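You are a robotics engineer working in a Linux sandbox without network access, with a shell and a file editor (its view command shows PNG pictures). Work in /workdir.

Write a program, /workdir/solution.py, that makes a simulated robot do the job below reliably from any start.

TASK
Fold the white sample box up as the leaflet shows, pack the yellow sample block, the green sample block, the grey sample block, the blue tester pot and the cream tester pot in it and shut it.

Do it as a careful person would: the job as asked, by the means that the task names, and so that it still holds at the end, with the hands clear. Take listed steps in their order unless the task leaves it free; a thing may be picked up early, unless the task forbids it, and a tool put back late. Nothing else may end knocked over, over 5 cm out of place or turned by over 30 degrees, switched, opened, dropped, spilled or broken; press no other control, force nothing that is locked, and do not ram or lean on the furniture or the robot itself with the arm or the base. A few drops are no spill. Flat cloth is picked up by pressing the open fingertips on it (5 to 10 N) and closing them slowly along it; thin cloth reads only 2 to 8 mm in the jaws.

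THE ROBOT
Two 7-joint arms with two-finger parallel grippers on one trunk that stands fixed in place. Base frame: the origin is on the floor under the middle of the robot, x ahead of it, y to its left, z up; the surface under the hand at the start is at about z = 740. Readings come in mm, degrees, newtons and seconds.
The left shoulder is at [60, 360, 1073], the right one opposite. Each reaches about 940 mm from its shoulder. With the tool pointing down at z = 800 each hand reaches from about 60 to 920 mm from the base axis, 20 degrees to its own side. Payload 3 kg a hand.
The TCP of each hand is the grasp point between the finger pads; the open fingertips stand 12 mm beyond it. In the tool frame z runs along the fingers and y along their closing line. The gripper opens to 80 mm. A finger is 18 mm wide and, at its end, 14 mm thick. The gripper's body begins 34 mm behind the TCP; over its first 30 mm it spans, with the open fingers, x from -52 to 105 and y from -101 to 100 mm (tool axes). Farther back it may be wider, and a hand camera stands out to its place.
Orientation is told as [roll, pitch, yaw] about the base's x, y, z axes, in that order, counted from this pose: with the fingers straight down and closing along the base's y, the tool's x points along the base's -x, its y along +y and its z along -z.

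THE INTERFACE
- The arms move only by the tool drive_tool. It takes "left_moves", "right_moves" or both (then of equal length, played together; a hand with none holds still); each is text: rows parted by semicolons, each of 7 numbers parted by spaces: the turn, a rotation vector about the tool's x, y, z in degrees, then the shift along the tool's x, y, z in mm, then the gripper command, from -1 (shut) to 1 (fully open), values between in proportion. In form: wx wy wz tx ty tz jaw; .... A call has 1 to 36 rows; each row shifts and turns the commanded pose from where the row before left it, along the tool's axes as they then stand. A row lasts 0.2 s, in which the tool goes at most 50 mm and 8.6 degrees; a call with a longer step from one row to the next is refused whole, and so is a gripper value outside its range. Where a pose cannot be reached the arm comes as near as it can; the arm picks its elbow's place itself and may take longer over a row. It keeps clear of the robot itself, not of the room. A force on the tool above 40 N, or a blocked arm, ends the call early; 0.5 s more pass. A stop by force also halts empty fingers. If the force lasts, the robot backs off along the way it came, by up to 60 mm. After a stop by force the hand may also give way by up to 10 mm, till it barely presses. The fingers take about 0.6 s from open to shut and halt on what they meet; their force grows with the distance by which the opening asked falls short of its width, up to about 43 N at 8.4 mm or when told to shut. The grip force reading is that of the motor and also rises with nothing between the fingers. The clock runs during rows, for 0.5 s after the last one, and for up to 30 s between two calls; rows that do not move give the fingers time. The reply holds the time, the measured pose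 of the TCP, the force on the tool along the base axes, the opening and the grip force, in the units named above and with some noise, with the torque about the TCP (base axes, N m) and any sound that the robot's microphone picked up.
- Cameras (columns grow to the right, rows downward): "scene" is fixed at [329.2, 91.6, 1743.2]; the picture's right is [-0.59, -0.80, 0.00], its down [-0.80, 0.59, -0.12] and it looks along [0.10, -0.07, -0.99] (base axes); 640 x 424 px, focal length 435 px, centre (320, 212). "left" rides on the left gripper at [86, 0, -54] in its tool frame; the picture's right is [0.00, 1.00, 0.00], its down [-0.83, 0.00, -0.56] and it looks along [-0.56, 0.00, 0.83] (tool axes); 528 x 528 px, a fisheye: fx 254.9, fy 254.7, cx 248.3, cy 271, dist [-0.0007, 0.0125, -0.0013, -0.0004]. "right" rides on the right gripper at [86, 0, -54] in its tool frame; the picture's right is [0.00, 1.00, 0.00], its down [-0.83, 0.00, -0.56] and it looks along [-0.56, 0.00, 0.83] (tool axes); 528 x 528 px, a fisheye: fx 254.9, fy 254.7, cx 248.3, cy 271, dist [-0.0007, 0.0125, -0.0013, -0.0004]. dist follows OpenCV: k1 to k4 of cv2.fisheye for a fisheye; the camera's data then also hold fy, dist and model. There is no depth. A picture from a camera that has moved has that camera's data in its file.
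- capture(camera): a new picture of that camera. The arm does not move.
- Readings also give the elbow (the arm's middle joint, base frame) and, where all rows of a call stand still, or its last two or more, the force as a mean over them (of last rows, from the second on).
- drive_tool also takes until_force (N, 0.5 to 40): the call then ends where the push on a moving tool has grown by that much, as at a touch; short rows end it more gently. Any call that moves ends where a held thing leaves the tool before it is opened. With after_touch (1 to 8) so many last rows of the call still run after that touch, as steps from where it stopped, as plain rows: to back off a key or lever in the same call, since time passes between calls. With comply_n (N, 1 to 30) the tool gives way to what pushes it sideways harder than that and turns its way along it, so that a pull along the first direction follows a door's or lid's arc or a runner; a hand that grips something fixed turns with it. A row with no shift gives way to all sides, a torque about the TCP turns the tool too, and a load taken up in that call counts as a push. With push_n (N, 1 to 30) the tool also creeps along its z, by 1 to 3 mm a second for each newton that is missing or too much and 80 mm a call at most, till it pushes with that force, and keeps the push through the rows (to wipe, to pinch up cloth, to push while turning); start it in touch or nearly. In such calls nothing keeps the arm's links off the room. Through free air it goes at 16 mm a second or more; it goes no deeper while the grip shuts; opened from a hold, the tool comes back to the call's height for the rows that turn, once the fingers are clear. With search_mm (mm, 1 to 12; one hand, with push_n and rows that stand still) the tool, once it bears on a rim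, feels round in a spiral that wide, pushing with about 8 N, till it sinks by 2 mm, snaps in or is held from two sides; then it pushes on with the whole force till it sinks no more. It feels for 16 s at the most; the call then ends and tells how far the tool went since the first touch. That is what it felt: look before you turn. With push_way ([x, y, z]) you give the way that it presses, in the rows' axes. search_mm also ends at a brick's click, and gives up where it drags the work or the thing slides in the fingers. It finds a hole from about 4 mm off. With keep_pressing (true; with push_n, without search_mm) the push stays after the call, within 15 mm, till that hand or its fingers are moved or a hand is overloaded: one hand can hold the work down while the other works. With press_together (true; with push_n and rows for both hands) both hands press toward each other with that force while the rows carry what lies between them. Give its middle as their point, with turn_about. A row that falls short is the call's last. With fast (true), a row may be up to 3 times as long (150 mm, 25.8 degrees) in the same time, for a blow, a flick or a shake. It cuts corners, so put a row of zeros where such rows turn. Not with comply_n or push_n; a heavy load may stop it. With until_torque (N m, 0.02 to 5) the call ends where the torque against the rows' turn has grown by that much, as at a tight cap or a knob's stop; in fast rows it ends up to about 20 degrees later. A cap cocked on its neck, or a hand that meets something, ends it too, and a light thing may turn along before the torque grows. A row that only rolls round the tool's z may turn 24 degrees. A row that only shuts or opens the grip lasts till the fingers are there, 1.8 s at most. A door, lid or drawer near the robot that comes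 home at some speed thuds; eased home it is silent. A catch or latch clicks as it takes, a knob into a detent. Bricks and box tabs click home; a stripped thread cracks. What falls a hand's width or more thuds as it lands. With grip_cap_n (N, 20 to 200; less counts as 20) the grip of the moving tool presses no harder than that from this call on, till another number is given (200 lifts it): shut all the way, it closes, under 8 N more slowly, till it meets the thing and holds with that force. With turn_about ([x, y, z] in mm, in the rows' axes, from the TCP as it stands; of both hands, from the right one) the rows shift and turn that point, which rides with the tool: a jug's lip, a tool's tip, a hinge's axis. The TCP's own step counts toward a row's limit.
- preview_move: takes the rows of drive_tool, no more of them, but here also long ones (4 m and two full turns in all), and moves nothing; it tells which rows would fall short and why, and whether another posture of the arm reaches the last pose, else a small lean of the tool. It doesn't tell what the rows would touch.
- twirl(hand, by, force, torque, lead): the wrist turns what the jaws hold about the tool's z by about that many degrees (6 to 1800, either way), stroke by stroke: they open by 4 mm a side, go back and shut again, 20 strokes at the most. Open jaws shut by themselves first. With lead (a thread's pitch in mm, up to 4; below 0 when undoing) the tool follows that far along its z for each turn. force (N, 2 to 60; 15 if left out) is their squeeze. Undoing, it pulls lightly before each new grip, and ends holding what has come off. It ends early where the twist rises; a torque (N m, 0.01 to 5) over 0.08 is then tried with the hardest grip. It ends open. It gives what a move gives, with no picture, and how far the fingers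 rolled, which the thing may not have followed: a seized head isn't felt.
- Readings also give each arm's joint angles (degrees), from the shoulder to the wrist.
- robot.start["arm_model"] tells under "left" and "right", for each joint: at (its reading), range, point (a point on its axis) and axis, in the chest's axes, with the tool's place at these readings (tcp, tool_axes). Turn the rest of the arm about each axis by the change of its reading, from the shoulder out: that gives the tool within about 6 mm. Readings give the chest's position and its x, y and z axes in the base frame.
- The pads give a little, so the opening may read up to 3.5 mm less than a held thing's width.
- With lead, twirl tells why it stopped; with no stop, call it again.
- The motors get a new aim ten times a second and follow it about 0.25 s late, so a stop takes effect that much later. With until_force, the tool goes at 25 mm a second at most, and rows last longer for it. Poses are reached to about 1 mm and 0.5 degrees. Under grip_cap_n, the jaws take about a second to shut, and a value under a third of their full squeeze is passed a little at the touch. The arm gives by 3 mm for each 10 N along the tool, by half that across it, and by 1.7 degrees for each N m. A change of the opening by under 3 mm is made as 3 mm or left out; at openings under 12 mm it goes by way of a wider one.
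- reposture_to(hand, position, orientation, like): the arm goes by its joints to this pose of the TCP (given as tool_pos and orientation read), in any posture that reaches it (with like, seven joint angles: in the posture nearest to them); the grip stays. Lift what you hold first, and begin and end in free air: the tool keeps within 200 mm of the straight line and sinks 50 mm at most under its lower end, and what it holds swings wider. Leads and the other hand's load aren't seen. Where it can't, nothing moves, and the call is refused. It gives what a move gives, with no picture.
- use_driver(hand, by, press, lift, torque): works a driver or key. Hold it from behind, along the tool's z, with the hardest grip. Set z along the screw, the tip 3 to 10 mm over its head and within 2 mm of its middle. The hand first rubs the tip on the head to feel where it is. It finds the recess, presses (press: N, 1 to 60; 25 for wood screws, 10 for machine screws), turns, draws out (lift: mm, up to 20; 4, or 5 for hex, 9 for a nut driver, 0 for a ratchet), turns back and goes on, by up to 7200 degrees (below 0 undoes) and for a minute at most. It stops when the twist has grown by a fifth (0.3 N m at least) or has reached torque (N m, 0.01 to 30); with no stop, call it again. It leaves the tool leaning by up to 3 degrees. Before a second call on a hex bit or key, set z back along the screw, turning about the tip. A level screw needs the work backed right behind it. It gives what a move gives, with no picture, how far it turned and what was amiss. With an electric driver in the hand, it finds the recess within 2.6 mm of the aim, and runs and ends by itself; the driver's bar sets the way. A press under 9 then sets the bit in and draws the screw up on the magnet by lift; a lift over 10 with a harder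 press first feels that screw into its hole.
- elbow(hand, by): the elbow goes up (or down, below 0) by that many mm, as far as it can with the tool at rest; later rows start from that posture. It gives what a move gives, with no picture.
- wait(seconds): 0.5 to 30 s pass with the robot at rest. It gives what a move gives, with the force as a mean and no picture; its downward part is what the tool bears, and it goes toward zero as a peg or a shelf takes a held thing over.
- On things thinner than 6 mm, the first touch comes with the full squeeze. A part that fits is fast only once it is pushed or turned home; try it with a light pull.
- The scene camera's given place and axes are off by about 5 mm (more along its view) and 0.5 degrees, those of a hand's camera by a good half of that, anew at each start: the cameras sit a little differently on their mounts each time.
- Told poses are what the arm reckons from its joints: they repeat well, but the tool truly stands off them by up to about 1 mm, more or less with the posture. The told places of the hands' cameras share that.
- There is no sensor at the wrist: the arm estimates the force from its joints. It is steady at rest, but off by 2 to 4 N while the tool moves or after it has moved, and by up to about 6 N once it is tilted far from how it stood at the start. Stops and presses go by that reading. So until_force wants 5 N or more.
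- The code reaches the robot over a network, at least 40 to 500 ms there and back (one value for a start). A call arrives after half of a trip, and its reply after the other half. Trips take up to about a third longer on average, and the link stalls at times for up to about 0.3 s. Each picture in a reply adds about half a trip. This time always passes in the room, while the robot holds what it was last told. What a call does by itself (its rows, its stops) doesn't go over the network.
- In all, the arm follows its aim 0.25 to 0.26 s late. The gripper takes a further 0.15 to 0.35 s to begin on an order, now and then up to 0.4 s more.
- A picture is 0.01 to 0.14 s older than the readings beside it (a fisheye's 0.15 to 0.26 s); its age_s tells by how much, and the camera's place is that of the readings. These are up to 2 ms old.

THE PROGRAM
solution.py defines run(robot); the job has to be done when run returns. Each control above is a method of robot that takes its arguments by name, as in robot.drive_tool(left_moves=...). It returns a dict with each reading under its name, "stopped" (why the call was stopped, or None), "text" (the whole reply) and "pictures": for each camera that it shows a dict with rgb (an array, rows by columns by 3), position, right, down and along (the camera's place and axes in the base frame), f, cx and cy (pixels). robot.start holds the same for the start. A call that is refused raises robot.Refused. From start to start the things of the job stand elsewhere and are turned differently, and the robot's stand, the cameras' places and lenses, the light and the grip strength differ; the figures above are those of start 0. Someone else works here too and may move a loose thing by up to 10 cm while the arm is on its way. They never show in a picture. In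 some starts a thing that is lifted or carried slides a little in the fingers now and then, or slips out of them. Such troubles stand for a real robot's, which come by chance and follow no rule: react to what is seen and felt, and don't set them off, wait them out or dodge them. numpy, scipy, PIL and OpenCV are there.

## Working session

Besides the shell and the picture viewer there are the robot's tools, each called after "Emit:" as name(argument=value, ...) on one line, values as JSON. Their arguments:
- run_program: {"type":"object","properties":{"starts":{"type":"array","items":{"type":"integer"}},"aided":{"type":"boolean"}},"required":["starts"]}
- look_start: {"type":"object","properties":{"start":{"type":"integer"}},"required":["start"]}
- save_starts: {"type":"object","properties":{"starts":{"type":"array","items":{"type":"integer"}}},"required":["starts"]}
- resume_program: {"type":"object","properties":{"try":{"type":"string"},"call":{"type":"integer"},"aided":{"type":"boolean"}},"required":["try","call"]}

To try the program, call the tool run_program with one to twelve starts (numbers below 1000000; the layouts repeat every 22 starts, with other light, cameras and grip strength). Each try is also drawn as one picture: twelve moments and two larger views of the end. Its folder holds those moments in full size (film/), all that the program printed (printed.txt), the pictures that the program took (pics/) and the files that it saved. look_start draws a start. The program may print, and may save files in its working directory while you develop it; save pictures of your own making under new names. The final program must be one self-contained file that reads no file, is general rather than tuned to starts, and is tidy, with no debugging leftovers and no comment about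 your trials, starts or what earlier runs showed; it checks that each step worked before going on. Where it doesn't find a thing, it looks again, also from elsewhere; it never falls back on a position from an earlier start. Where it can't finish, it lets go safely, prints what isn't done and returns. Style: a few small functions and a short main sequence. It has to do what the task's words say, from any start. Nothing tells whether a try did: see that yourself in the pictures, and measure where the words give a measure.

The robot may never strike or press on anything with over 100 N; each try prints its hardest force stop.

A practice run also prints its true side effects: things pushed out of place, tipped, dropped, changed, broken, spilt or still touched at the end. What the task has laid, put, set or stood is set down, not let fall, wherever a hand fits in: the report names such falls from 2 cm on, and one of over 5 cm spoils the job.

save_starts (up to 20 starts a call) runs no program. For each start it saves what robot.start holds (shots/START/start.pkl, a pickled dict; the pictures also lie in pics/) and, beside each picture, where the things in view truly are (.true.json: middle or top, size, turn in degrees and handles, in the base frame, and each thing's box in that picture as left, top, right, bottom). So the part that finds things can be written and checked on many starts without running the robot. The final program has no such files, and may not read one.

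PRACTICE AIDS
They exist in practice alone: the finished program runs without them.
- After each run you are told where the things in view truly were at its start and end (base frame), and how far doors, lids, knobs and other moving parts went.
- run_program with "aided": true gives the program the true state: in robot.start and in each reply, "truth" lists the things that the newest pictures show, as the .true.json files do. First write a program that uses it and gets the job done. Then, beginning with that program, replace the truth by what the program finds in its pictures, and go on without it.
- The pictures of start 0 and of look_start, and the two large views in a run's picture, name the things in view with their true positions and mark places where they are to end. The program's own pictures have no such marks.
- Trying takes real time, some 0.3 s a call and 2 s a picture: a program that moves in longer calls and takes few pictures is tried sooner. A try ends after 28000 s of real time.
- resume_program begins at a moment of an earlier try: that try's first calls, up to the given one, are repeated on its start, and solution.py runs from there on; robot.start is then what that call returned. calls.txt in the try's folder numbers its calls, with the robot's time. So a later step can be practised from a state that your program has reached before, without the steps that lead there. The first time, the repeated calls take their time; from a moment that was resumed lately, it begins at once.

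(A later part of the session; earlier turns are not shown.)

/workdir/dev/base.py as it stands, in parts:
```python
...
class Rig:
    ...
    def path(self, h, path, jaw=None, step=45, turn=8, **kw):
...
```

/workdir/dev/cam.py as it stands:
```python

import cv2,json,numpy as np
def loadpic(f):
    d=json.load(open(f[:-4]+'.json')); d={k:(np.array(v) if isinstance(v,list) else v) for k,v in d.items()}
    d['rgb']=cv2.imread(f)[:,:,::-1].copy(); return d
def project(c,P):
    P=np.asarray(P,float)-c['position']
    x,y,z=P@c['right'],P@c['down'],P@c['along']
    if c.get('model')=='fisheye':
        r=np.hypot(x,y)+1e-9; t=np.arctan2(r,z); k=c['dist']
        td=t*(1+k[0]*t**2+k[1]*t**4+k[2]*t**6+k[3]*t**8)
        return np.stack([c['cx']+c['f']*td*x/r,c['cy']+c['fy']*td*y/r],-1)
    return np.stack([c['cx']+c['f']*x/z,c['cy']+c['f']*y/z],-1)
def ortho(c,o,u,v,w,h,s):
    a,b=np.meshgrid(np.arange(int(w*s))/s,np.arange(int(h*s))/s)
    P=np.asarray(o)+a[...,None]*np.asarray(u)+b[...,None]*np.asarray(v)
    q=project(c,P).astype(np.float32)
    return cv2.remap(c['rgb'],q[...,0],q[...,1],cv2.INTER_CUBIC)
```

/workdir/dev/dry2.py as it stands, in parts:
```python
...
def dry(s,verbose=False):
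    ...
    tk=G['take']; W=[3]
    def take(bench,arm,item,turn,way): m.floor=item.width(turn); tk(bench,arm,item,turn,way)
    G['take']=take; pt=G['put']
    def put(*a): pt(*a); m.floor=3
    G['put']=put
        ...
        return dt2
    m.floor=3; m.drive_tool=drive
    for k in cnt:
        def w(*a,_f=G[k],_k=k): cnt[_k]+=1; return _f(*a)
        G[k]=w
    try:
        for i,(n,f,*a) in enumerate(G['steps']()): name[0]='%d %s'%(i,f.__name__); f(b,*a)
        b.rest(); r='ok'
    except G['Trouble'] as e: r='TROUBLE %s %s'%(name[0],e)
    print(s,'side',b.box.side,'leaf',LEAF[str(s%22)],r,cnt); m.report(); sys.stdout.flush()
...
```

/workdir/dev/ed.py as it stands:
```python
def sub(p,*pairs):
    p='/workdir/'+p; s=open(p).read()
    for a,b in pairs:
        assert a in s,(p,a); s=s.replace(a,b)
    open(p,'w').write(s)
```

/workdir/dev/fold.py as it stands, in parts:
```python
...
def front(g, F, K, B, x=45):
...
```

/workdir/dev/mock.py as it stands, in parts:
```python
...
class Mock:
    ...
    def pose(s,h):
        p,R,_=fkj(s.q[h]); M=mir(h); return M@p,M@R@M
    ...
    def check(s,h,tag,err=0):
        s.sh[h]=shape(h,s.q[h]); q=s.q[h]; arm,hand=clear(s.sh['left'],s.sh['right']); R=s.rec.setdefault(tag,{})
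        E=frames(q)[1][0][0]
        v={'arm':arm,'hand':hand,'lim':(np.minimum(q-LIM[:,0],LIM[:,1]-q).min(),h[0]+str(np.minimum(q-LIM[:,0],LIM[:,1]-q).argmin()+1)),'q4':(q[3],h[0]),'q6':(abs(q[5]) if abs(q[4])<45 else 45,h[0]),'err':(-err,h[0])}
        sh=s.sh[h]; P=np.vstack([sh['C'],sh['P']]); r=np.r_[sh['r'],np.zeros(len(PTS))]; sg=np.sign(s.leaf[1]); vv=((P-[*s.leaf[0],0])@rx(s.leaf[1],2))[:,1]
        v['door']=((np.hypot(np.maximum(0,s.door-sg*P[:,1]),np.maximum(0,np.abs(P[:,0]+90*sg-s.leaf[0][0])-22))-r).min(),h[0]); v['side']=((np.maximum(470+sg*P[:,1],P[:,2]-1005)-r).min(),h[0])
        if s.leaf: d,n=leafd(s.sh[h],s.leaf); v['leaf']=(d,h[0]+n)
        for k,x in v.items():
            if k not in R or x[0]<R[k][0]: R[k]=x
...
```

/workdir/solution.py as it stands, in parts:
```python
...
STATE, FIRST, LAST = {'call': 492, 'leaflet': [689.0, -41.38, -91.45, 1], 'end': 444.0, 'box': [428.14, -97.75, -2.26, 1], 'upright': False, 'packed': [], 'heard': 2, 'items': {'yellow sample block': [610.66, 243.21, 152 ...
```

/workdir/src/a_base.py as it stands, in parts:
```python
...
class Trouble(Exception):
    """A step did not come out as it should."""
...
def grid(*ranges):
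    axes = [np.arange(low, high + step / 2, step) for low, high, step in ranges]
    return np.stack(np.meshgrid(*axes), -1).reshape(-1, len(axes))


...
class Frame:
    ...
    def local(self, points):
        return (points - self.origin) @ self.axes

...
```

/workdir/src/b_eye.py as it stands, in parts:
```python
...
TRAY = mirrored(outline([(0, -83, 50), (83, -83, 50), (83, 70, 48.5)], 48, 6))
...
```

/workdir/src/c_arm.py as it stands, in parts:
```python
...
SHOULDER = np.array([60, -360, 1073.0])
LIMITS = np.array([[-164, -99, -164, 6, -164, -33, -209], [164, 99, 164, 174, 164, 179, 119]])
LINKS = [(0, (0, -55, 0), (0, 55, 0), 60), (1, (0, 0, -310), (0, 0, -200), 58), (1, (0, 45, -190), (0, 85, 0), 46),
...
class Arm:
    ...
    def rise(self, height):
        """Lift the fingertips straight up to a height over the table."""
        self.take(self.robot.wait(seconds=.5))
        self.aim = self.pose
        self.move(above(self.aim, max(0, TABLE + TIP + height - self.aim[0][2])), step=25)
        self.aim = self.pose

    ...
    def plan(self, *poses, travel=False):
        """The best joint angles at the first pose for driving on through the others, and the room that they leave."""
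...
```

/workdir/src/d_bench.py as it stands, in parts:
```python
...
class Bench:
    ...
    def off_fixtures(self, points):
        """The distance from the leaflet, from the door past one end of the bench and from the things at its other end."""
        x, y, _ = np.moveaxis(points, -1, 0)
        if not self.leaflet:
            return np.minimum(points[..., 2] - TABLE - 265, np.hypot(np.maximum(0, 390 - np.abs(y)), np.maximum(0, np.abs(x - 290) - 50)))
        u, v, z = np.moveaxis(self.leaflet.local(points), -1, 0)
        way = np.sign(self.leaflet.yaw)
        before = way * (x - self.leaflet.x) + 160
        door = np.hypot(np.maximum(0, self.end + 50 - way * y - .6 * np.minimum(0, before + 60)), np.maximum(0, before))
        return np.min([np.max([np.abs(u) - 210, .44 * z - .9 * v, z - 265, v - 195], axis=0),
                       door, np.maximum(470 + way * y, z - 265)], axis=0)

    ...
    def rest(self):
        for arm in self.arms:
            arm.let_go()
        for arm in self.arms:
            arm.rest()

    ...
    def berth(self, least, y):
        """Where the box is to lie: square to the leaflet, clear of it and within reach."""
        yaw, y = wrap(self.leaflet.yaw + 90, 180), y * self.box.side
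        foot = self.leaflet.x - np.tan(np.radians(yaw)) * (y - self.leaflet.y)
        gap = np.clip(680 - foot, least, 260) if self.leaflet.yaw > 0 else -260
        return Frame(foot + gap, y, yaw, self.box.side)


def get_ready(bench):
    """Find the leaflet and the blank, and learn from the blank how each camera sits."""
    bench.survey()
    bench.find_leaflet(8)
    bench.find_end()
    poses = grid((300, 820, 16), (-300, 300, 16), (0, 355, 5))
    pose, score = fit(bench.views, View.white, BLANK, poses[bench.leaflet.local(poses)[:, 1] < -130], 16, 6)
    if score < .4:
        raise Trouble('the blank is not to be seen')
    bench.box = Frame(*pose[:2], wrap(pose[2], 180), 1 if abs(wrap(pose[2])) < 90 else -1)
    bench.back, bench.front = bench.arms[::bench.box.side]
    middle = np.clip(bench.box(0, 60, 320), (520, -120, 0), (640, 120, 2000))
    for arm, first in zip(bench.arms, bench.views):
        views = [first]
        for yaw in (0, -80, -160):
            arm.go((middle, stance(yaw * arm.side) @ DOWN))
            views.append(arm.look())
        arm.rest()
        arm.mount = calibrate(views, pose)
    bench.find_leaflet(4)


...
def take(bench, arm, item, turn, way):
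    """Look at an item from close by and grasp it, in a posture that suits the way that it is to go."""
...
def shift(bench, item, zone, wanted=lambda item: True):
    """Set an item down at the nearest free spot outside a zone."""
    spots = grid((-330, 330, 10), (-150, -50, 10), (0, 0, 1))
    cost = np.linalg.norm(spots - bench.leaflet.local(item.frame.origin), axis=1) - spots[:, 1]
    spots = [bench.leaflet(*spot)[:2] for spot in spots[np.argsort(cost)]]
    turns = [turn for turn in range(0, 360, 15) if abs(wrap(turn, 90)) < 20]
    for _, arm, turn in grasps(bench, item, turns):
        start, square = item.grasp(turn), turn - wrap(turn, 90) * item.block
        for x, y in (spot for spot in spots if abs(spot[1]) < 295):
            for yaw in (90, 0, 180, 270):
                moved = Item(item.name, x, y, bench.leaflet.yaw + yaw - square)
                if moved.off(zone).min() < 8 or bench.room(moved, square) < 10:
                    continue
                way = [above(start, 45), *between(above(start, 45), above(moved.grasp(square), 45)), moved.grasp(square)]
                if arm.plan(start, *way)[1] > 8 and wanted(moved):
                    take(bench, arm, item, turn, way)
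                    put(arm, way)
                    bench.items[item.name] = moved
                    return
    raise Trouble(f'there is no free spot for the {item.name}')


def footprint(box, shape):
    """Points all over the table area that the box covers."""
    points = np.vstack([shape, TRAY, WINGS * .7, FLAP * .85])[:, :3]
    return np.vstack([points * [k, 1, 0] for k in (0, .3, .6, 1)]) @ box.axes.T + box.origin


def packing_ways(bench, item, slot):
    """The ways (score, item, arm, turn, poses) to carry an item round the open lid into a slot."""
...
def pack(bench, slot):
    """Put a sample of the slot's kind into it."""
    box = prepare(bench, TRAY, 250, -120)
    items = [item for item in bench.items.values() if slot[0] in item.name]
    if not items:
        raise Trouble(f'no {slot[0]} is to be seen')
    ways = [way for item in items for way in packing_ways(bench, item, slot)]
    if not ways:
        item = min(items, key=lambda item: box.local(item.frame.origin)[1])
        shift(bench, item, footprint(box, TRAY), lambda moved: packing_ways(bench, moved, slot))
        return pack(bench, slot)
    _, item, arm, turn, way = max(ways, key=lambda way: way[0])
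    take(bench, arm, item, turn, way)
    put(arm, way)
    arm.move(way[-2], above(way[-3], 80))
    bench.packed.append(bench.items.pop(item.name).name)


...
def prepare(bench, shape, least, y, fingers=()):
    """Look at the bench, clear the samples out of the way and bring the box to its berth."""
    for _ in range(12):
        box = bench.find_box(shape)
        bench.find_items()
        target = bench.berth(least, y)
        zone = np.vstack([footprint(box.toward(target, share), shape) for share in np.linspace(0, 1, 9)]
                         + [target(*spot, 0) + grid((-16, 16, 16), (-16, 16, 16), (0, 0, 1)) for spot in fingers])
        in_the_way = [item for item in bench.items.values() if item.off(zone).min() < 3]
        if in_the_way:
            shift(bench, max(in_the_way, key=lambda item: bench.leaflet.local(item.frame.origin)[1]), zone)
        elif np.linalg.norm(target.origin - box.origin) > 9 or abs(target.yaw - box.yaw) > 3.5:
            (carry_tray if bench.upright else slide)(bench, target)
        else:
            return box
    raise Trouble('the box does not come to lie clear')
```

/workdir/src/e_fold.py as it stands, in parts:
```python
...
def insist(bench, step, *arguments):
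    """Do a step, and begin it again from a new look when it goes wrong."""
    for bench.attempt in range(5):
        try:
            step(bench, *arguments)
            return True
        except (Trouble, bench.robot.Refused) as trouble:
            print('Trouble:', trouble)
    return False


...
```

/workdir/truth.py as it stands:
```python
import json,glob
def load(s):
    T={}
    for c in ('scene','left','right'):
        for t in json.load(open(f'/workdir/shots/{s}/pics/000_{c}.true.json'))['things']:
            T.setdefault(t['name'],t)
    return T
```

Emit:
resume_program(try="055_start4", call=492, aided=true)

```text
start 4: the program ran to its end; ended at 1734 s after 357 calls; force stops 1, the hardest at 40 N; side effects: none; picture: runs/060_start4/film.png
truly, at the start (base frame, mm): white sample box middle [427.0, 6.0, 742.0], turned -2.0 degrees; yellow sample block middle [610.0, 242.0, 749.0], turned 153.0 degrees; white sample box inside top [427.0, 8.0, 743.0], turned -2.0 degrees; green sample block middle [634.0, 125.0, 749.0], turned -52.0 degrees; grey sample block middle [612.0, -97.0, 749.0], turned 76.0 degrees; blue tester pot middle [544.0, -192.0, 749.0], turned -110.0 degrees; cream tester pot middle [615.0, -207.0, 749.0], turned 18.0 degrees; white sample box right lid wing middle [531.0, 210.0, 741.0], turned to 0.0 degrees (shut 90.0, open 0.0); white sample box lid middle [435.0, 211.0, 741.0], turned to 0.1 degrees (shut 90.0, open 0.0); white sample box right back ear middle [536.0, 106.0, 742.0], turned to -0.0 degrees (shut 90.0, open 0.0); white sample box lid flap middle [440.0, 306.0, 741.0], turned to -0.0 degrees (shut 90.0, open 0.0); white sample box back wall middle [431.0, 111.0, 742.0], turned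 to -0.1 degrees (shut 90.0, open 0.0); white sample box left lid wing middle [341.0, 218.0, 741.0], turned to 0.0 degrees (shut 90.0, open 0.0); white sample box left back ear middle [326.0, 115.0, 742.0], turned to -0.0 degrees (shut 90.0, open 0.0); white sample box right side middle [532.0, 1.0, 742.0], turned to -0.0 degrees (shut 90.0, open 0.0); white sample box right front ear middle [527.0, -106.0, 742.0], turned to 0.0 degrees (shut 90.0, open 0.0)
truly, at the end (base frame, mm): white sample box middle [426.0, -127.0, 741.0], turned -2.0 degrees; white sample box inside top [426.0, -125.0, 743.0], turned -2.0 degrees; white sample box wall top middle [424.0, -205.0, 789.0], turned to 85.4 degrees (shut 90.0, open 0.0); sprayer pump barrel middle [804.0, 393.0, 815.0], turned -60.0 degrees; white sample box right front ear middle [476.0, -207.0, 765.0], turned to 89.6 degrees (shut 90.0, open 0.0); utility room door lever middle [866.0, -591.0, 1021.0], turned to -0.0 degrees (shut 0.0, open 40.0); white sample box right side middle [508.0, -129.0, 765.0], turned to 89.6 degrees (shut 90.0, open 0.0); white sample box right lid wing middle [503.0, -124.0, 768.0], turned to 90.2 degrees (shut 90.0, open 0.0); white sample box front wall middle [424.0, -209.0, 765.0], turned to 89.4 degrees (shut 90.0, open 0.0); white sample box inner wall middle [424.0, -201.0, 766.0], turned to 93.7 degrees (shut 90.0, open 0.0); white sample box lid flap middle [424.0, -197.0, 766.0], turned to 85.7 degrees (shut 90.0, open 0.0); white sample box lid middle [426.0, -120.0, 787.0], turned to 94.0 degrees (shut 90.0, open 0.0); orange scrap tray middle [540.0, 480.0, 752.0], turned -90.0 degrees; leaflet middle [784.0, -43.0, 873.0], turned -91.0 degrees
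truly, parts that move: white sample box right lid wing turns from 90 (shut) to 0 (open) degrees: 0 at the start, 0 to 151.6 on the way, 90.2 at the end; white sample box lid turns from 90 (shut) to 0 (open) degrees: 0.1 at the start, -0.6 to 94 on the way, 94 at the end; white sample box right back ear turns from 90 (shut) to 0 (open) degrees: -0 at the start, -0 to 90 on the way, 90 at the end; white sample box lid flap turns from 90 (shut) to 0 (open) degrees: -0 at the start, -0 to 124.6 on the way, 85.7 at the end; white sample box back wall turns from 90 (shut) to 0 (open) degrees: -0.1 at the start, -0.1 to 90.5 on the way, 87.4 at the end; white sample box left lid wing turns from 90 (shut) to 0 (open) degrees: 0 at the start, 0 to 156.2 on the way, 93 at the end; white sample box left back ear turns from 90 (shut) to 0 (open) degrees: -0 at the start, -0 to 86.9 on the way, 86.8 at the end; white sample box right side turns from 90 (shut) to 0 (open) degrees: -0 at the start, -0 to 89.6 on the way, 89.6 at the end
== 11 fold the near wing in t=0 cpu=0
    call 496 box [428.3 -97.4  -2.3] 8:0.88 120:0.88 (-0.7 -18.4 -0.3) fw=89 iw=95 lf=48 rfe=90 rs=89 wt=84 tilt=41
    call 515 box [ 423.9 -162.6   -2.2] 104:0.92 4:0.92 8:0.67 120:0.67 (-3.1 -14.6 -1.2) bw=41 lbe=86 ls=89 rbe=86 tilt=37
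    scoop -0.1 1.6 4.6 -1.2
    call 547 box [ 427.7 -164.    -1.6] 104:0.89 4:0.89 8:0.87 120:0.87 (0.7 -16.0 0.4) bw=37
== 12 fold the far wing in t=1149 cpu=11
    call 551 box [ 427.5 -163.9   -1.7] 4:-0.05 8:0.87 120:0.87 (0.5 -15.9 0.3)
    scoop -0.1 -2.2 4.5 -0.9
    call 585 box [ 426.5 -160.2   -1.3] 104:0.90 4:0.90 8:0.82 120:0.82 (-1.5 -13.2 -0.3) llw=94
== 13 set the box on its base t=1224 cpu=18
    call 589 box [ 426.  -160.2   -1.3] 4:0.07 8:0.83 120:0.83 (-2.0 -13.2 -0.3)
    call 605 box [ 427.4 -163.1   -0.9] 8:0.88 120:0.88 (1.4 -2.1 0.1) rlw=91 tilt=0
== 14 pack a block t=1260 cpu=20
    call 609 box [ 427.4 -162.9   -0.8] 8:0.88 120:0.88 (1.4 -1.9 0.2)
    call 626 box [ 429.6 -119.1   -1.5] 8:0.87 120:0.87 (1.6 -0.1 0.5)
    took yellow sample block left 54.3 yellow(0.9 -0.0 -0.1)
== 15 pack a pot t=1334 cpu=31
    call 646 box [ 429.8 -118.6   -1.4] 8:0.87 120:0.87 (1.8 0.4 0.6)
    took cream tester pot right 40.5 cream(-1.8 -0.2 0.3)
== 16 pack a pot t=1375 cpu=37
    call 665 box [ 430.  -119.5   -1.5] 8:0.88 120:0.88 (2.0 -0.5 0.5) lfe=90
    took blue tester pot right 40.5 blue(-0.0 -1.5 -69.7)
== 17 pack a block t=1410 cpu=42
    call 684 box [ 430.  -117.1   -1.4] 8:0.85 120:0.85 (2.0 1.9 0.6)
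    took grey sample block right 39.3 grey(-2.1 -1.3 -0.0)
    call 704 box [ 429.9 -119.5   -1.4] 8:0.86 120:0.86 (1.9 -0.5 0.6)
    took grey sample block right 54.3 grey(-2.3 -1.6 -1.5)
== 18 pack a block t=1481 cpu=51
    call 723 box [ 430.  -119.6   -1.4] 8:0.85 120:0.85 (2.0 -0.6 0.6)
    took green sample block left 54.6 green(-0.6 2.0 -0.3)
    call 743 box [ 429.9 -119.2   -1.4] 8:0.86 120:0.86 (1.9 -0.2 0.6)
    took green sample block left 54.3 green(-1.1 1.6 -0.6)
== 19 shut the lid t=1551 cpu=58
    call 762 box [ 430.  -119.8   -1.5] 8:0.84 120:0.84 (2.0 -0.8 0.5)
    !! call 776 ['<module>', 'run', 'insist', 'shut', 'rise', 'move'] time_s: 1589.1
Trouble: the right arm was held up
    call 788 box [ 433.3 -127.1   -3.4] 104:0.82 4:0.82 8:0.81 120:0.81 (2.3 -1.1 -0.4) lf=38
    call 805 box [ 428.4 -120.1   -1.3] 8:0.85 120:0.85 (2.4 -0.1 0.7)
 l=94 lf=86
```

```bash
cd /workdir
sed -i "s/r\['text'\].split('\\\\n')\[0\]\[:230\])/str(r['stopped'])[:150], [l[:150] for l in r['text'].split('\\\\n') if 'wrist_force' in l or 'out of reach' in l])/" dev/hook.py; grep -n '!!' dev/hook.py; awk '$1>=763 && $1<=779' runs/060_start4/calls.txt | tr '\n' ';'; ls runs/060_start4/film; ls runs/060_start4/pics/*.png | tail -14 | xargs -n1 basename | tr '\n' ' '
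```

```text
24:                print('    !! call', CALLS[0], [f.name for f in traceback.extract_stack()[-7:-1]], str(r['stopped'])[:150], [l[:150] for l in r['text'].split('\n') if 'wrist_force' in l or 'out of reach' in l])
763 1566.1 s reposture_to;764 1567.7 s drive_tool;765 1568.9 s wait;766 1569.1 s capture;767 1570.5 s wait;768 1570.7 s capture;769 1572.8 s drive_tool;770 1574.8 s drive_tool;771 1576.5 s drive_tool;772 1579.3 s reposture_to;773 1581.0 s drive_tool;774 1586.9 s drive_tool;775 1588.1 s wait;776 1589.1 s drive_tool;777 1590.3 s wait;778 1591.6 s drive_tool;779 1592.8 s wait;00_1041s.png
01_1100s.png
02_1160s.png
03_1222s.png
04_1287s.png
05_1355s.png
06_1427s.png
07_1503s.png
08_1587s.png
09_1671s.png
10_1734s.png
11_1734s.png
808_left.png 821_left.png 823_right.png 827_left.png 829_right.png 848_left.png 850_right.png 865_left.png 867_right.png 871_left.png 873_right.png 910_left.png 911_right.png 912_scene.png 
```

View /workdir/runs/060_start4/film.png

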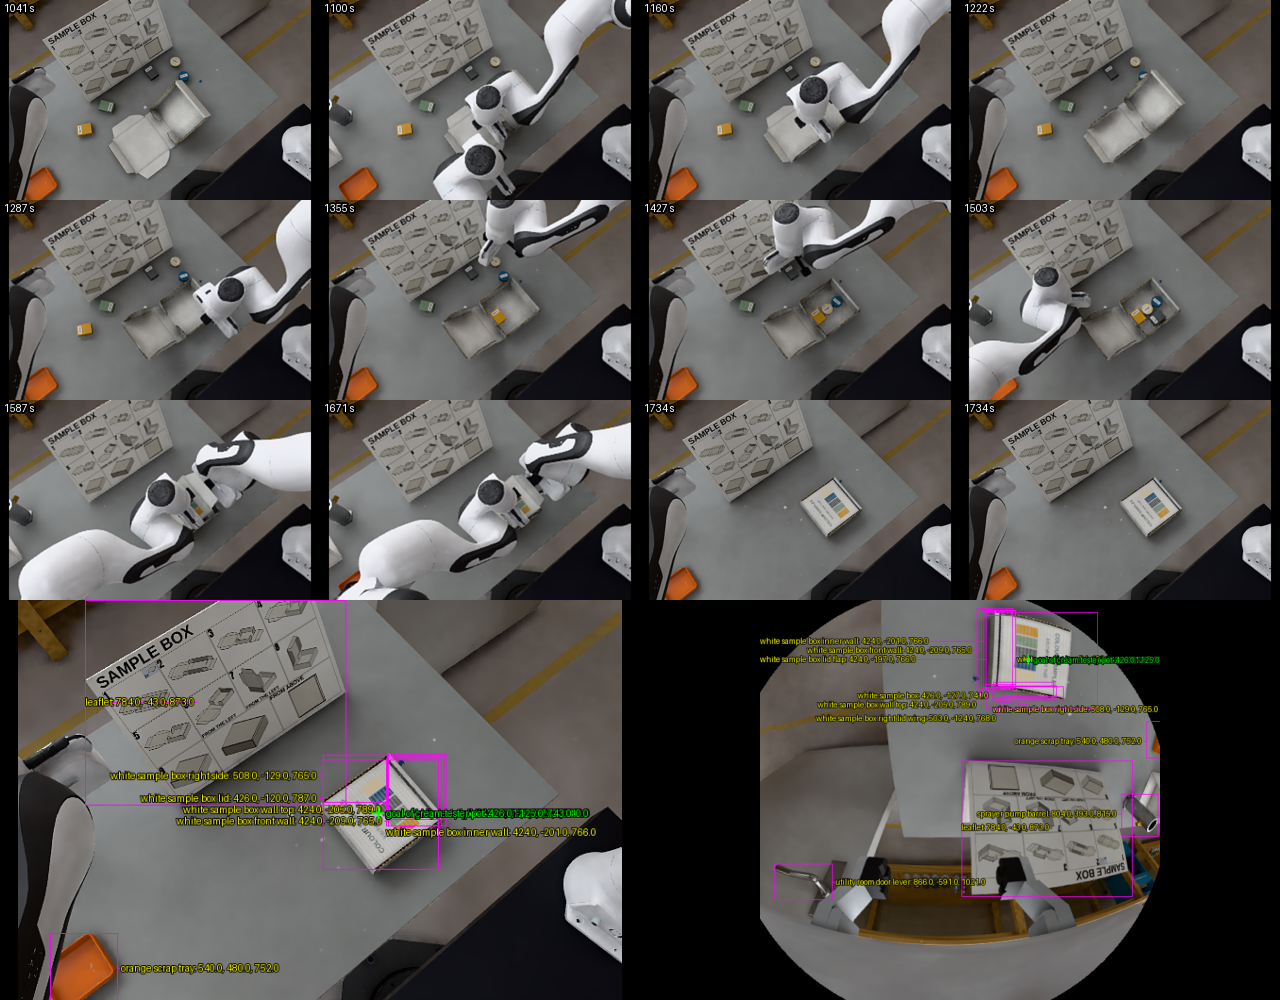

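```bash
cd /workdir; cat > dall <<'E'
#!/bin/bash
# mock over layouts
echo "$@" | tr ' ' '\n' | OMP_NUM_THREADS=1 xargs -P2 -I{} sh -c 'timeout 280 python3 dev/dry2.py {} > /tmp/dry{}.txt 2>&1'
for s in "$@"; do grep -v '^   ' /tmp/dry$s.txt | tail -${N:-5} | cut -c1-150; grep '^   [0-9R]' /tmp/dry$s.txt | cut -c1-110 | head -${N:-5}; done
E
chmod +x dall; time ./dall 0 2 3 6 7 8 9 10 11 14 15 16 17 18 19 21
```

```text
0 side 1 leaf [715, 31, -94.0] ok {'shift': 4, 'slide': 3, 'carry_tray': 2}
   0 get_ready/get_ready | hand 2 body/grip;
   14 pack/pack | lim 3 l7;
2 side -1 leaf [701, -27, -87.0] ok {'shift': 5, 'slide': 3, 'carry_tray': 2}
   4 fold_ear/fold_ear | q6 0 l;
   15 pack/pack | lim 4 r7;
   18 pack/put | leaf 9 rbody;
   19 shut/rest | hand -6 body/block;
3 side -1 leaf [812, -42, -86] ok {'shift': 5, 'slide': 3, 'carry_tray': 2}
   13 set_upright/let_go | side -17 l;
   13 set_upright/carry_tray | side -26 l;
   19 shut/rest | side -20 l;
   19 shut/shut | side -20 l;
6 side -1 leaf [849, 88, -82] TROUBLE 17 pack there is no free spot for the grey sample block {'shift': 6, 'slide': 3, 'carry_tray': 2}
   12 fold_wing/scoop | arm 11 l6/plate;
   13 set_upright/let_go | side -21 l;
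   13 set_upright/carry_tray | side -30 l;
7 side -1 leaf [709, 98, -92] ok {'shift': 3, 'slide': 3, 'carry_tray': 2}
   13 set_upright/carry_tray | side 0 l;
   19 shut/rest | hand -8 body/block;
8 side -1 leaf [816, 57, -90.0] ok {'shift': 7, 'slide': 3, 'carry_tray': 2}
   0 get_ready/get_ready | hand 5 body/body;
   13 set_upright/let_go | side -7 l;
   13 set_upright/carry_tray | side -18 l;
   15 pack/put | q4 34 l;
   18 pack/put | lim 0 l7; err -414 l; leaf 9 lbody;
9 side 1 leaf [703, 57, -85.0] ok {'shift': 4, 'slide': 3, 'carry_tray': 2}
   0 get_ready/get_ready | hand 2 body/grip;
   17 pack/put | leaf 9 lcam;
   18 pack/take | leaf 9 lbody;
10 side -1 leaf [708, -81, -93] ok {'shift': 3, 'slide': 3, 'carry_tray': 2}
   13 set_upright/carry_tray | side 0 l;
   19 shut/rest | side -23 l;
   19 shut/shut | side -25 l;
11 side -1 leaf [754, 43, -89.0] ok {'shift': 4, 'slide': 3, 'carry_tray': 2}
   13 set_upright/let_go | side 3 l;
   13 set_upright/carry_tray | side -13 l;
   16 pack/pack | lim 3 l7;
   19 shut/rest | side -23 l;
   19 shut/shut | side -23 l;
14 side -1 leaf [727, -2, -89.0] ok {'shift': 5, 'slide': 3, 'carry_tray': 2}
   0 get_ready/get_ready | hand 2 body/grip;
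   13 set_upright/carry_tray | side -2 l;
   17 pack/take | leaf 7 lbody;
   19 shut/rest | hand -4 block/body;
15 side -1 leaf [814, 19, -93] ok {'shift': 5, 'slide': 3, 'carry_tray': 2}
   0 get_ready/get_ready | arm 11 l7/plate; hand 2 body/grip;
   13 set_upright/carry_tray | side -7 l;
   16 pack/put | lim 0 r7; err -386 r; leaf 9 rbody;
   19 shut/rest | side -4 l;
   19 shut/shut | side -5 l;
16 side -1 leaf [733, -24, -94.0] ok {'shift': 4, 'slide': 3, 'carry_tray': 2}
   13 set_upright/let_go | side -13 l;
   13 set_upright/carry_tray | side -24 l;
   15 pack/take | q4 33 l;
   16 pack/put | lim 0 l7;
   16 pack/pack | lim 3 l7;
17 side -1 leaf [758, 51, -90] ok {'shift': 5, 'slide': 3, 'carry_tray': 2}
   1 fold_side/put | side 3 l;
   13 set_upright/let_go | side -18 l;
   13 set_upright/carry_tray | side -27 l;
   16 pack/take | q4 33 l;
   19 shut/rest | side -22 l;
  no room left [ 520. -120. 1060.] [144]
18 side -1 leaf [745, -150, -84] TROUBLE 0 get_ready the left arm has no room {'shift': 0, 'slide': 0, 'carry_tray': 0}
19 side 1 leaf [745, -18, -93] ok {'shift': 4, 'slide': 3, 'carry_tray': 2}
   0 get_ready/get_ready | hand 2 body/grip;
   17 pack/take | q4 33 r;
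   17 pack/put | leaf 8 lbody;
   18 pack/take | q4 33 r;
21 side -1 leaf [742, -89, -83] ok {'shift': 8, 'slide': 3, 'carry_tray': 2}
   0 get_ready/get_ready | arm 17 l7/plate; hand 4 body/body;
real	8m36.803s
user	16m0.364s
sys	0m2.591s
```

```bash
cd /workdir; python3 - <<'E'
import sys,json; sys.path[:0]=['.','dev']
import truth,numpy as np
from ov import Frame
L=json.load(open('dev/leaf.json')); D={}
for s in range(40):
    try: T=truth.load(s)
    except Exception: continue
    l=L[str(s%22)]; w=np.sign(l[2])
    for n,t in T.items():
        if 'sample' in n or 'tester' in n: continue
        c=t['centre']; D.setdefault(n,{})[s%22]=(int(w*(c[0]-l[0])),int(-w*c[1]),int(c[2]+t['size'][2]/2-740),[int(v) for v in t['size']])
for n,d in D.items():
    a=np.array([v[:3] for v in d.values()]); print(n,len(d),'before foot',a[:,0].min(),a[:,0].max(),'y',a[:,1].min(),a[:,1].max(),'top',a[:,2].max(),list(d.values())[0][3])
E
```

```text
Traceback (most recent call last):
  File "<stdin>", line 11, in <module>
KeyError: 'size'
```

```bash
cd /workdir; python3 - <<'E'
import sys,json; sys.path[:0]=['.','dev']
import truth,numpy as np
L=json.load(open('dev/leaf.json')); D={}
for s in range(40):
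    try: T=truth.load(s)
    except Exception: continue
    l=L[str(s%22)]; w=np.sign(l[2])
    for n,t in T.items():
        if 'sample' in n or 'tester' in n or 'centre' not in t: continue
        c=t['centre']; sz=t.get('size',[0,0,0]); D.setdefault(n,{})[s%22]=(int(w*(c[0]-l[0])),int(-w*c[1]),int(c[2]+sz[2]/2-740),[int(v) for v in sz])
for n,d in D.items():
    a=np.array([v[:3] for v in d.values()]); print(n,len(d),'before foot',a[:,0].min(),a[:,0].max(),'y',a[:,1].min(),a[:,1].max(),'top',a[:,2].max(),list(d.values())[0][3])
print({k:v[:2] for k,v in sorted(D['orange scrap tray'].items())})
print({k:v[:2] for k,v in sorted(D['sprayer pump barrel'].items())})
E
```

```text
leaflet 13 before foot -96 -95 y -144 65 top 265 [420, 193, 265]
utility room door lever 3 before foot -163 -151 y -491 -491 top 281 [0, 0, 0]
sprayer pump barrel 12 before foot -116 -89 y 343 493 top 150 [88, 72, 150]
orange scrap tray 8 before foot 148 174 y 430 580 top 24 [110, 90, 25]
worn piston seal 2 before foot 289 292 y 520 620 top 14 [44, 44, 14]
{2: (161, 480), 3: (172, 480), 4: (148, 480), 7: (169, 580), 9: (163, 480), 15: (174, 480), 17: (168, 530), 21: (152, 430)}
{0: (-89, 493), 1: (-106, 343), 2: (-103, 393), 4: (-116, 393), 5: (-106, 393), 7: (-95, 493), 9: (-101, 393), 10: (-96, 393), 12: (-101, 493), 13: (-99, 443), 20: (-101, 343), 21: (-112, 343)}
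```

```bash
cd /workdir; python3 - <<'E'
import sys; sys.path[:0]=['dev']
from ed import sub
sub('src/d_bench.py',("np.maximum(470 + way * y, z - 265)]","np.maximum(450 + way * y, z - np.clip(265 + v, 140, 265))]"),
("""        for arm in self.arms:
            arm.rest()
""","""        for arm in sorted(self.arms, key=lambda arm: arm.side * arm.pose[0][1]):
            arm.rest()
"""),
("""    middle = np.clip(bench.box(0, 60, 320), (520, -120, 0), (640, 120, 2000))
    for arm, first in zip(bench.arms, bench.views):
        views = [first]
""","""    for arm, first in zip(bench.arms, bench.views):
        views, middle = [first], np.clip(bench.box(0, 60, 320), (520, 50 * arm.side - 80, 0), (640, 50 * arm.side + 80, 2000))
"""))
sub('src/c_arm.py',("-33, -209], [164, 99, 164, 174, 164, 179, 119]","-33, -199], [164, 99, 164, 174, 164, 179, 109]"))
sub('dev/mock.py',("np.maximum(470+sg*P[:,1],P[:,2]-1005)","np.maximum(450+sg*P[:,1],P[:,2]-740-np.clip(361+vv,130,265))"))
sub('dev/dry2.py',("    def take(bench,arm,item,turn,way): ","""    def take(bench,arm,item,turn,way):
        if os.environ.get('V'): print(' ',name[0],item.name[:5],arm.name,turn,np.round([item.frame.x,item.frame.y,item.frame.yaw]),'->',way[-1][0].round())
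        """),("import sys,json","import os,sys,json"),("r='TROUBLE %s %s'%(name[0],e)","r='TROUBLE %s %s'%(name[0],e); print({n[:5]:np.round([i.frame.x,i.frame.y,i.frame.yaw]).tolist() for n,i in b.items.items()},b.box.origin)"))
E
V=1 N=20 ./dall 6 18
```

```text
  1 fold_side yello left 0 [744.  86. -66.] -> [798.  91. 760.]
  1 fold_side grey  right 0 [732. -31. 107.] -> [774. -24. 760.]
  1 fold_side cream right 0 [ 716. -276. -105.] -> [ 845. -246.  760.]
  12 fold_wing grey  right 0 [774. -24.   8.] -> [771.  -4. 760.]
  14 pack yello left 0 [798.  91.   8.] -> [592.  69. 763.]
  15 pack blue  left 330 [650. 302. -63.] -> [585. 115. 763.]
  16 pack cream right 0 [ 845. -246.    8.] -> [717.  90. 760.]
  16 pack cream left 0 [717.  90.   8.] -> [579. 162. 763.]
{'green': [801.0, -147.0, 101.0], 'grey ': [771.0, -4.0, -82.0]} [584.50269329 120.         740.        ]
6 side -1 leaf [849, 88, -82] TROUBLE 17 pack there is no free spot for the grey sample block {'shift': 6, 'slide': 3, 'carry_tray': 2}
   12 fold_wing/scoop | arm 11 l6/plate;
```

```bash
cd /workdir; python3 - <<'E'
import sys; sys.path[:0]=['dev']
from ed import sub
sub('src/d_bench.py',("if self.leaflet.yaw > 0 else -260","if self.leaflet.yaw > 0 else -np.clip(foot - 470, 260, 330 if self.upright else 260)"),
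("grid((-330, 330, 10), (-150, -50, 10), (0, 0, 1))","grid((-330, 330, 10), (-210, -50, 10), (0, 0, 1))"),
("if arm.plan(start, *way)[1] > 8 and wanted(moved):","if arm.plan(way[-1])[1] > 18 and arm.plan(start, *way)[1] > 4 and wanted(moved):"),
('''    """Set an item down at the nearest free spot outside a zone."""''','''    """Set an item down at the nearest free spot outside a zone; tells whether there was one."""'''),
("""                    return
    raise Trouble(f'there is no free spot for the {item.name}')
""","""                    return True
    return False
"""),
("""        item = min(items, key=lambda item: box.local(item.frame.origin)[1])
        shift(bench, item, footprint(box, TRAY), lambda moved: packing_ways(bench, moved, slot))
        return pack(bench, slot)
""","""        if not any(shift(bench, item, footprint(box, TRAY), lambda moved: packing_ways(bench, moved, slot)) for item in items):
            raise Trouble(f'no {slot[0]} can be carried to the box')
        return pack(bench, slot)
"""),
("""            shift(bench, max(in_the_way, key=lambda item: bench.leaflet.local(item.frame.origin)[1]), zone)
""","""            if not any(shift(bench, item, zone) for item in sorted(in_the_way, key=lambda item: -bench.leaflet.local(item.frame.origin)[1])):
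                raise Trouble('there is no free spot for a sample')
"""))
sub('src/e_fold.py',)
E
(N=4 ./dall 6 18 8 15 2 21 7 16 17 3 > /tmp/dall.txt 2>&1 &) ; ./mk
```

```text
(no output)
```

Emit:
run_program(starts=[2,11], aided=true)

```text
start 2: the program ran to its end; ended at 1231 s after 669 calls; force stops 5, the hardest at 40 N; side effects: sample box inner is still touched; sample box lid is still touched; picture: runs/061_start2/film.png
truly, at the start (base frame, mm): white sample box middle [434.0, 49.0, 741.0], turned 159.0 degrees; yellow sample block middle [598.0, 226.0, 749.0], turned -42.0 degrees; white sample box inside top [434.0, 47.0, 743.0], turned 159.0 degrees; green sample block middle [634.0, 76.0, 749.0], turned 110.0 degrees; grey sample block middle [620.0, -25.0, 749.0], turned -24.0 degrees; blue tester pot middle [584.0, -123.0, 749.0], turned -66.0 degrees; cream tester pot middle [573.0, -242.0, 749.0], turned 89.0 degrees; sprayer pump barrel middle [804.0, 393.0, 815.0], turned -60.0 degrees; white sample box inner wall middle [491.0, 197.0, 741.0], turned to 0.0 degrees (shut 90.0, open 0.0); orange scrap tray middle [540.0, 480.0, 752.0], turned -90.0 degrees; white sample box wall top middle [481.0, 172.0, 741.0], turned to -0.0 degrees (shut 90.0, open 0.0); white sample box left front ear middle [571.0, 112.0, 741.0], turned to -0.0 degrees (shut 90.0, open 0.0); white sample box front wall middle [472.0, 147.0, 741.0], turned to -0.0 degrees (shut 90.0, open 0.0); leaflet middle [797.0, -22.0, 873.0], turned -87.0 degrees; white sample box left lid wing middle [449.0, -180.0, 741.0], turned to 0.0 degrees (shut 90.0, open 0.0); white sample box right front ear middle [374.0, 186.0, 741.0], turned to -0.0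 degrees (shut 90.0, open 0.0)
truly, at the end (base frame, mm): white sample box middle [437.0, 169.0, 742.0], turned -177.0 degrees; yellow sample block middle [598.0, 226.0, 749.0], turned -42.0 degrees; white sample box inside top [437.0, 167.0, 743.0], turned -177.0 degrees; green sample block middle [644.0, 81.0, 749.0], turned 94.0 degrees; grey sample block middle [620.0, -25.0, 749.0], turned -24.0 degrees; blue tester pot middle [656.0, -119.0, 749.0], turned -63.0 degrees; cream tester pot middle [664.0, -239.0, 749.0], turned 108.0 degrees; white sample box inner wall middle [431.0, 272.0, 780.0], turned to 74.5 degrees (shut 90.0, open 0.0); white sample box wall top middle [430.0, 293.0, 767.0], turned to 53.5 degrees (shut 90.0, open 0.0); white sample box front wall middle [431.0, 271.0, 753.0], turned to 28.0 degrees (shut 90.0, open 0.0); white sample box lid middle [448.0, -36.0, 741.0], turned to 0.3 degrees (shut 90.0, open 0.0); white sample box lid flap middle [453.0, -131.0, 742.0], turned to 0.1 degrees (shut 90.0, open 0.0); white sample box left front ear middle [485.0, 251.0, 766.0], turned to 88.0 degrees (shut 90.0, open 0.0); white sample box right front ear middle [379.0, 245.0, 766.0], turned to 88.0 degrees (shut 90.0, open 0.0); white sample box right lid wing middle [353.0, -44.0, 742.0], turned to 0.1 degrees (shut 90.0, open 0.0); white sample box left lid wing middle [543.0, -34.0, 742.0], turned to 0.1 degrees (shut 90.0, open 0.0)
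truly, parts that move: white sample box inner wall turns from 90 (shut) to 0 (open) degrees: 0 at the start, -1.3 to 108.9 on the way, 74.5 at the end; white sample box wall top turns from 90 (shut) to 0 (open) degrees: -0 at the start, -0.3 to 71.2 on the way, 53.5 at the end; white sample box left front ear turns from 90 (shut) to 0 (open) degrees: -0 at the start, -10.9 to 145.3 on the way, 88 at the end; white sample box front wall turns from 90 (shut) to 0 (open) degrees: -0 at the start, -0 to 91.6 on the way, 28 at the end; white sample box left lid wing turns from 90 (shut) to 0 (open) degrees: 0 at the start, 0 to 0.1 on the way, 0.1 at the end; white sample box right front ear turns from 90 (shut) to 0 (open) degrees: -0 at the start, -14.2 to 146.2 on the way, 88 at the end; white sample box left side turns from 90 (shut) to 0 (open) degrees: 0 at the start, 0 to 139.7 on the way, 83.7 at the end; utility room door lever turns from 0 (shut) to 40 (open) degrees: -0 at the start, -0 to -0 on the way, -0 at the end
ox [430.6 168.2   3.6] 104:0.74 4:0.74 8:0.74 120:0.74 (-0.4 1.2 -0.4) fw=46
    items 5 grey(-3.4 1.8 -2.9) cream(-3.4 1.4 0.0)
    !! call 543 ['_run_code', '<module>', 'run', 'insist', 'raise_back', 'move'] stopped in row 3 (left hand): the force on the tool passed its limit at 40 N (the readings are from after the stop); the commanded pose is now the mea ['left_wrist_force: [-0.4, -0.4, 3.6]', 'right_wrist_force: [0.4, -1.7, -1.3]']
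Trouble: the left arm was held up
    call 557 box [434.9 165.    3.6] 104:0.82 4:0.82 8:0.75 120:0.75 (-0.1 1.0 -0.4) fw=41 lfe=84
    items 5 grey(-4.3 -0.8 -2.1) cream(-3.4 1.3 0.0)
    !! call 569 ['_run_code', '<module>', 'run', 'insist', 'raise_back', 'move'] stopped in row 3 (left hand): the force on the tool passed its limit at 40 N (the readings are from after the stop); the commanded pose is now the mea ['left_wrist_force: [-2.3, -0.4, 4.4]', 'right_wrist_force: [-1.2, -1.8, -2.3]']
Trouble: the left arm was held up
    call 583 box [437.2 164.    3.2] 104:0.82 4:0.82 8:0.74 120:0.74 (0.2 1.0 -0.8) lfe=86
    items 5 cream(-3.3 1.8 0.0)
    call 602 box [434.4 170.1   2.8] 104:0.59 4:0.59 8:0.75 120:0.75 (1.4 1.1 -0.2)
    !! call 614 ['_run_code', '<module>', 'run', 'insist', 'raise_back', 'move'] stopped in row 3 (left hand): the force on the tool passed its limit at 40 N (the readings are from after the stop); the commanded pose is now the mea ['left_wrist_force: [-3.3, 0.9, 6.3]', 'right_wrist_force: [-1.0, -1.8, 2.8]']
Trouble: the left arm was held up
    call 628 box [434.9 171.    3.1] 104:0.83 4:0.83 8:0.75 120:0.75 (0.9 1.0 0.1)
    items 5 grey(-3.0 1.8 -1.6)
    !! call 640 ['_run_code', '<module>', 'run', 'insist', 'raise_back', 'move'] stopped in row 3 (left hand): the force on the tool passed its limit at 40 N (the readings are from after the stop); the commanded pose is now the mea ['left_wrist_force: [-3.1, -0.9, 2.4]', 'right_wrist_force: [1.3, 1.5, 1.8]']
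Trouble: the left arm was held up
    call 654 box [435.7 171.2   2.9] 104:0.83 4:0.83 8:0.75 120:0.75 (0.7 1.2 -0.1)
    items 5 grey(-4.6 -1.1 -0.9)
    !! call 666 ['_run_code', '<module>', 'run', 'insist', 'raise_back', 'move'] stopped in row 3 (left hand): the force on the tool passed its limit at 40 N (the readings are from after the stop); the commanded pose is now the mea ['left_wrist_force: [-2.9, -0.8, 3.0]', 'right_wrist_force: [-0.8, 1.5, -0.6]']
Trouble: the left arm was held up
FAILED AssertionError() []
 fw=28 iw=74 lfe=88 wt=54

start 11: the program ran to its end; ended at 1458 s after 886 calls; force stops 4, the hardest at 40 N; side effects: none; picture: runs/061_start11/film.png
truly, at the start (base frame, mm): white sample box middle [461.0, 41.0, 741.0], turned 154.0 degrees; yellow sample block middle [668.0, 218.0, 749.0], turned 6.0 degrees; white sample box inside top [460.0, 39.0, 743.0], turned 154.0 degrees; green sample block middle [668.0, 98.0, 749.0], turned -149.0 degrees; grey sample block middle [688.0, -5.0, 749.0], turned -94.0 degrees; blue tester pot middle [661.0, -265.0, 749.0], turned -92.0 degrees; cream tester pot middle [640.0, -79.0, 749.0], turned 112.0 degrees; white sample box left lid wing middle [454.0, -188.0, 741.0], turned to 0.0 degrees (shut 90.0, open 0.0); white sample box left back ear middle [509.0, -99.0, 741.0], turned to 0.0 degrees (shut 90.0, open 0.0); white sample box inner wall middle [531.0, 183.0, 741.0], turned to 0.0 degrees (shut 90.0, open 0.0); white sample box wall top middle [519.0, 159.0, 741.0], turned to -0.0 degrees (shut 90.0, open 0.0); white sample box front wall middle [507.0, 135.0, 741.0], turned to -0.0 degrees (shut 90.0, open 0.0); white sample box lid middle [370.0, -143.0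, 741.0], turned to 0.0 degrees (shut 90.0, open 0.0); white sample box back wall middle [414.0, -54.0, 741.0], turned to -0.0 degrees (shut 90.0, open 0.0); white sample box left side middle [555.0, -6.0, 741.0], turned to 0.0 degrees (shut 90.0, open 0.0); white sample box right front ear middle [414.0, 184.0, 741.0], turned to -0.0 degrees (shut 90.0, open 0.0)
truly, at the end (base frame, mm): white sample box middle [497.0, 168.0, 742.0], turned -180.0 degrees; yellow sample block middle [668.0, 218.0, 749.0], turned 6.0 degrees; white sample box inside top [497.0, 167.0, 743.0], turned -180.0 degrees; green sample block middle [704.0, 95.0, 749.0], turned -179.0 degrees; grey sample block middle [688.0, -5.0, 749.0], turned -94.0 degrees; blue tester pot middle [661.0, -265.0, 749.0], turned -92.0 degrees; cream tester pot middle [711.0, -76.0, 749.0], turned 108.0 degrees; white sample box right side middle [413.0, 168.0, 765.0], turned to 82.3 degrees (shut 90.0, open 0.0); white sample box right back ear middle [439.0, 88.0, 768.0], turned to 85.0 degrees (shut 90.0, open 0.0); white sample box right front ear middle [441.0, 248.0, 769.0], turned to 86.8 degrees (shut 90.0, open 0.0); white sample box back wall middle [498.0, 63.0, 742.0], turned to -0.0 degrees (shut 90.0, open 0.0); white sample box inner wall middle [497.0, 282.0, 788.0], turned to 62.5 degrees (shut 90.0, open 0.0); white sample box left back ear middle [558.0, 88.0, 770.0], turned to 84.9 degrees (shut 90.0, open 0.0); white sample box front wall middle [497.0, 271.0, 752.0], turned to 26.5 degrees (shut 90.0, open 0.0); white sample box wall top middle [497.0, 294.0, 766.0], turned to 35.9 degrees (shut 90.0, open 0.0); white sample box left front ear middle [555.0, 249.0, 771.0], turned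 to 86.6 degrees (shut 90.0, open 0.0)
truly, parts that move: white sample box left lid wing turns from 90 (shut) to 0 (open) degrees: 0 at the start, 0 to 152.9 on the way, 91.5 at the end; white sample box left back ear turns from 90 (shut) to 0 (open) degrees: 0 at the start, -11.7 to 145.6 on the way, 84.9 at the end; white sample box inner wall turns from 90 (shut) to 0 (open) degrees: 0 at the start, -1.3 to 114.9 on the way, 62.5 at the end; white sample box wall top turns from 90 (shut) to 0 (open) degrees: -0 at the start, -1.6 to 67.9 on the way, 35.9 at the end; white sample box front wall turns from 90 (shut) to 0 (open) degrees: -0 at the start, -0.5 to 91.5 on the way, 26.5 at the end; white sample box lid turns from 90 (shut) to 0 (open) degrees: 0 at the start, -0.1 to 0.4 on the way, 0 at the end; white sample box back wall turns from 90 (shut) to 0 (open) degrees: -0 at the start, -0.6 to 0.1 on the way, -0 at the end; white sample box left side turns from 90 (shut) to 0 (open) degrees: 0 at the start, 0 to 140.1 on the way, 77.9 at the end
641 ['_run_code', '<module>', 'run', 'insist', 'raise_back', 'move'] stopped in row 3 (left hand): the force on the tool passed its limit at 40 N (the readings are from after the stop); the commanded pose is now the mea ['left_wrist_force: [0.8, 0.1, 4.7]', 'right_wrist_force: [1.0, -1.7, 3.5]']
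Trouble: the left arm was held up
    call 656 box [498.5 168.1   1.4] 104:0.68 4:0.68 8:0.61 120:0.61 (-1.5 -0.9 0.4)
    call 684 box [499.4 169.2   1.1] 104:0.71 4:0.71 8:0.61 120:0.61 (-0.6 -0.8 0.1) fw=27 iw=63 ls=82 rs=82
== 10 fold the flap in t=1145 cpu=163
    call 688 box [498.9 169.2   1.3] 4:0.29 8:0.61 120:0.61 (-1.1 -0.8 0.3)
    scoop 0.2 -1.1 4.5 -0.5
    call 721 box [499.  170.1   1.4] 104:0.74 4:0.74 8:0.64 120:0.64 (-1.0 0.1 0.4) lf=48
== 11 fold the near wing in t=1201 cpu=170
    call 725 box [499.4 170.    1.3] 4:0.04 8:0.64 120:0.64 (-0.6 0.0 0.3)
    items 5 cream(-134.9 307.0 0.0)
    !! call 730 ['prepare', '<genexpr>', 'shift', 'g', 'take', 'move'] stopped in row 2 (left hand): the force on the tool passed its limit at 40 N (the readings are from after the stop); the commanded pose is now the mea ['left_wrist_force: [0.5, 1.5, 1.4]', 'right_wrist_force: [1.3, -1.1, 0.4]']
Trouble: the left arm was held up
    call 739 box [499.5 169.8   1.2] 8:0.64 120:0.64 (-0.5 0.8 0.2) ls=78
    scoop -0.1 -1.8 4.8 -1.4
    call 774 box [5.057e+02 1.704e+02 4.000e-01] 104:0.76 4:0.76 8:0.66 120:0.66 (4.7 1.4 -1.6)
== 12 fold the far wing in t=1289 cpu=181
    call 778 box [504.3 170.5   0.8] 4:0.03 8:0.66 120:0.66 (3.3 1.5 -1.2)
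    call 797 box [ 5.003e+02  1.729e+02 -1.000e-01] 104:0.66 4:0.66 8:0.65 120:0.65 (5.3 2.9 -1.1) rlw=92
    scoop 0.1 -0.7 4.7 -0.0
    call 831 box [4.957e+02 1.650e+02 4.000e-01] 104:0.75 4:0.75 8:0.68 120:0.68 (-1.3 -3.0 0.4)
== 13 set the box on its base t=1387 cpu=194
    call 835 box [4.963e+02 1.648e+02 3.000e-01] 4:0.05 8:0.67 120:0.67 (-0.7 -3.2 0.3)
Trouble: the card is not between the fingers
    call 846 box [4.957e+02 1.646e+02 4.000e-01] 8:0.69 120:0.69 (-1.3 -3.4 0.4)
Trouble: the card is not between the fingers
    call 857 box [4.974e+02 1.650e+02 1.000e-01] 8:0.69 120:0.69 (0.4 -3.0 0.1)
Trouble: the card is not between the fingers
    call 868 box [4.968e+02 1.642e+02 2.000e-01] 8:0.64 120:0.64 (-0.2 -3.8 0.2)
Trouble: the card is not between the fingers
    call 879 box [4.962e+02 1.645e+02 4.000e-01] 8:0.67 120:0.67 (-0.8 -3.5 0.4)
Trouble: the card is not between the fingers
FAILED AssertionError() []
```

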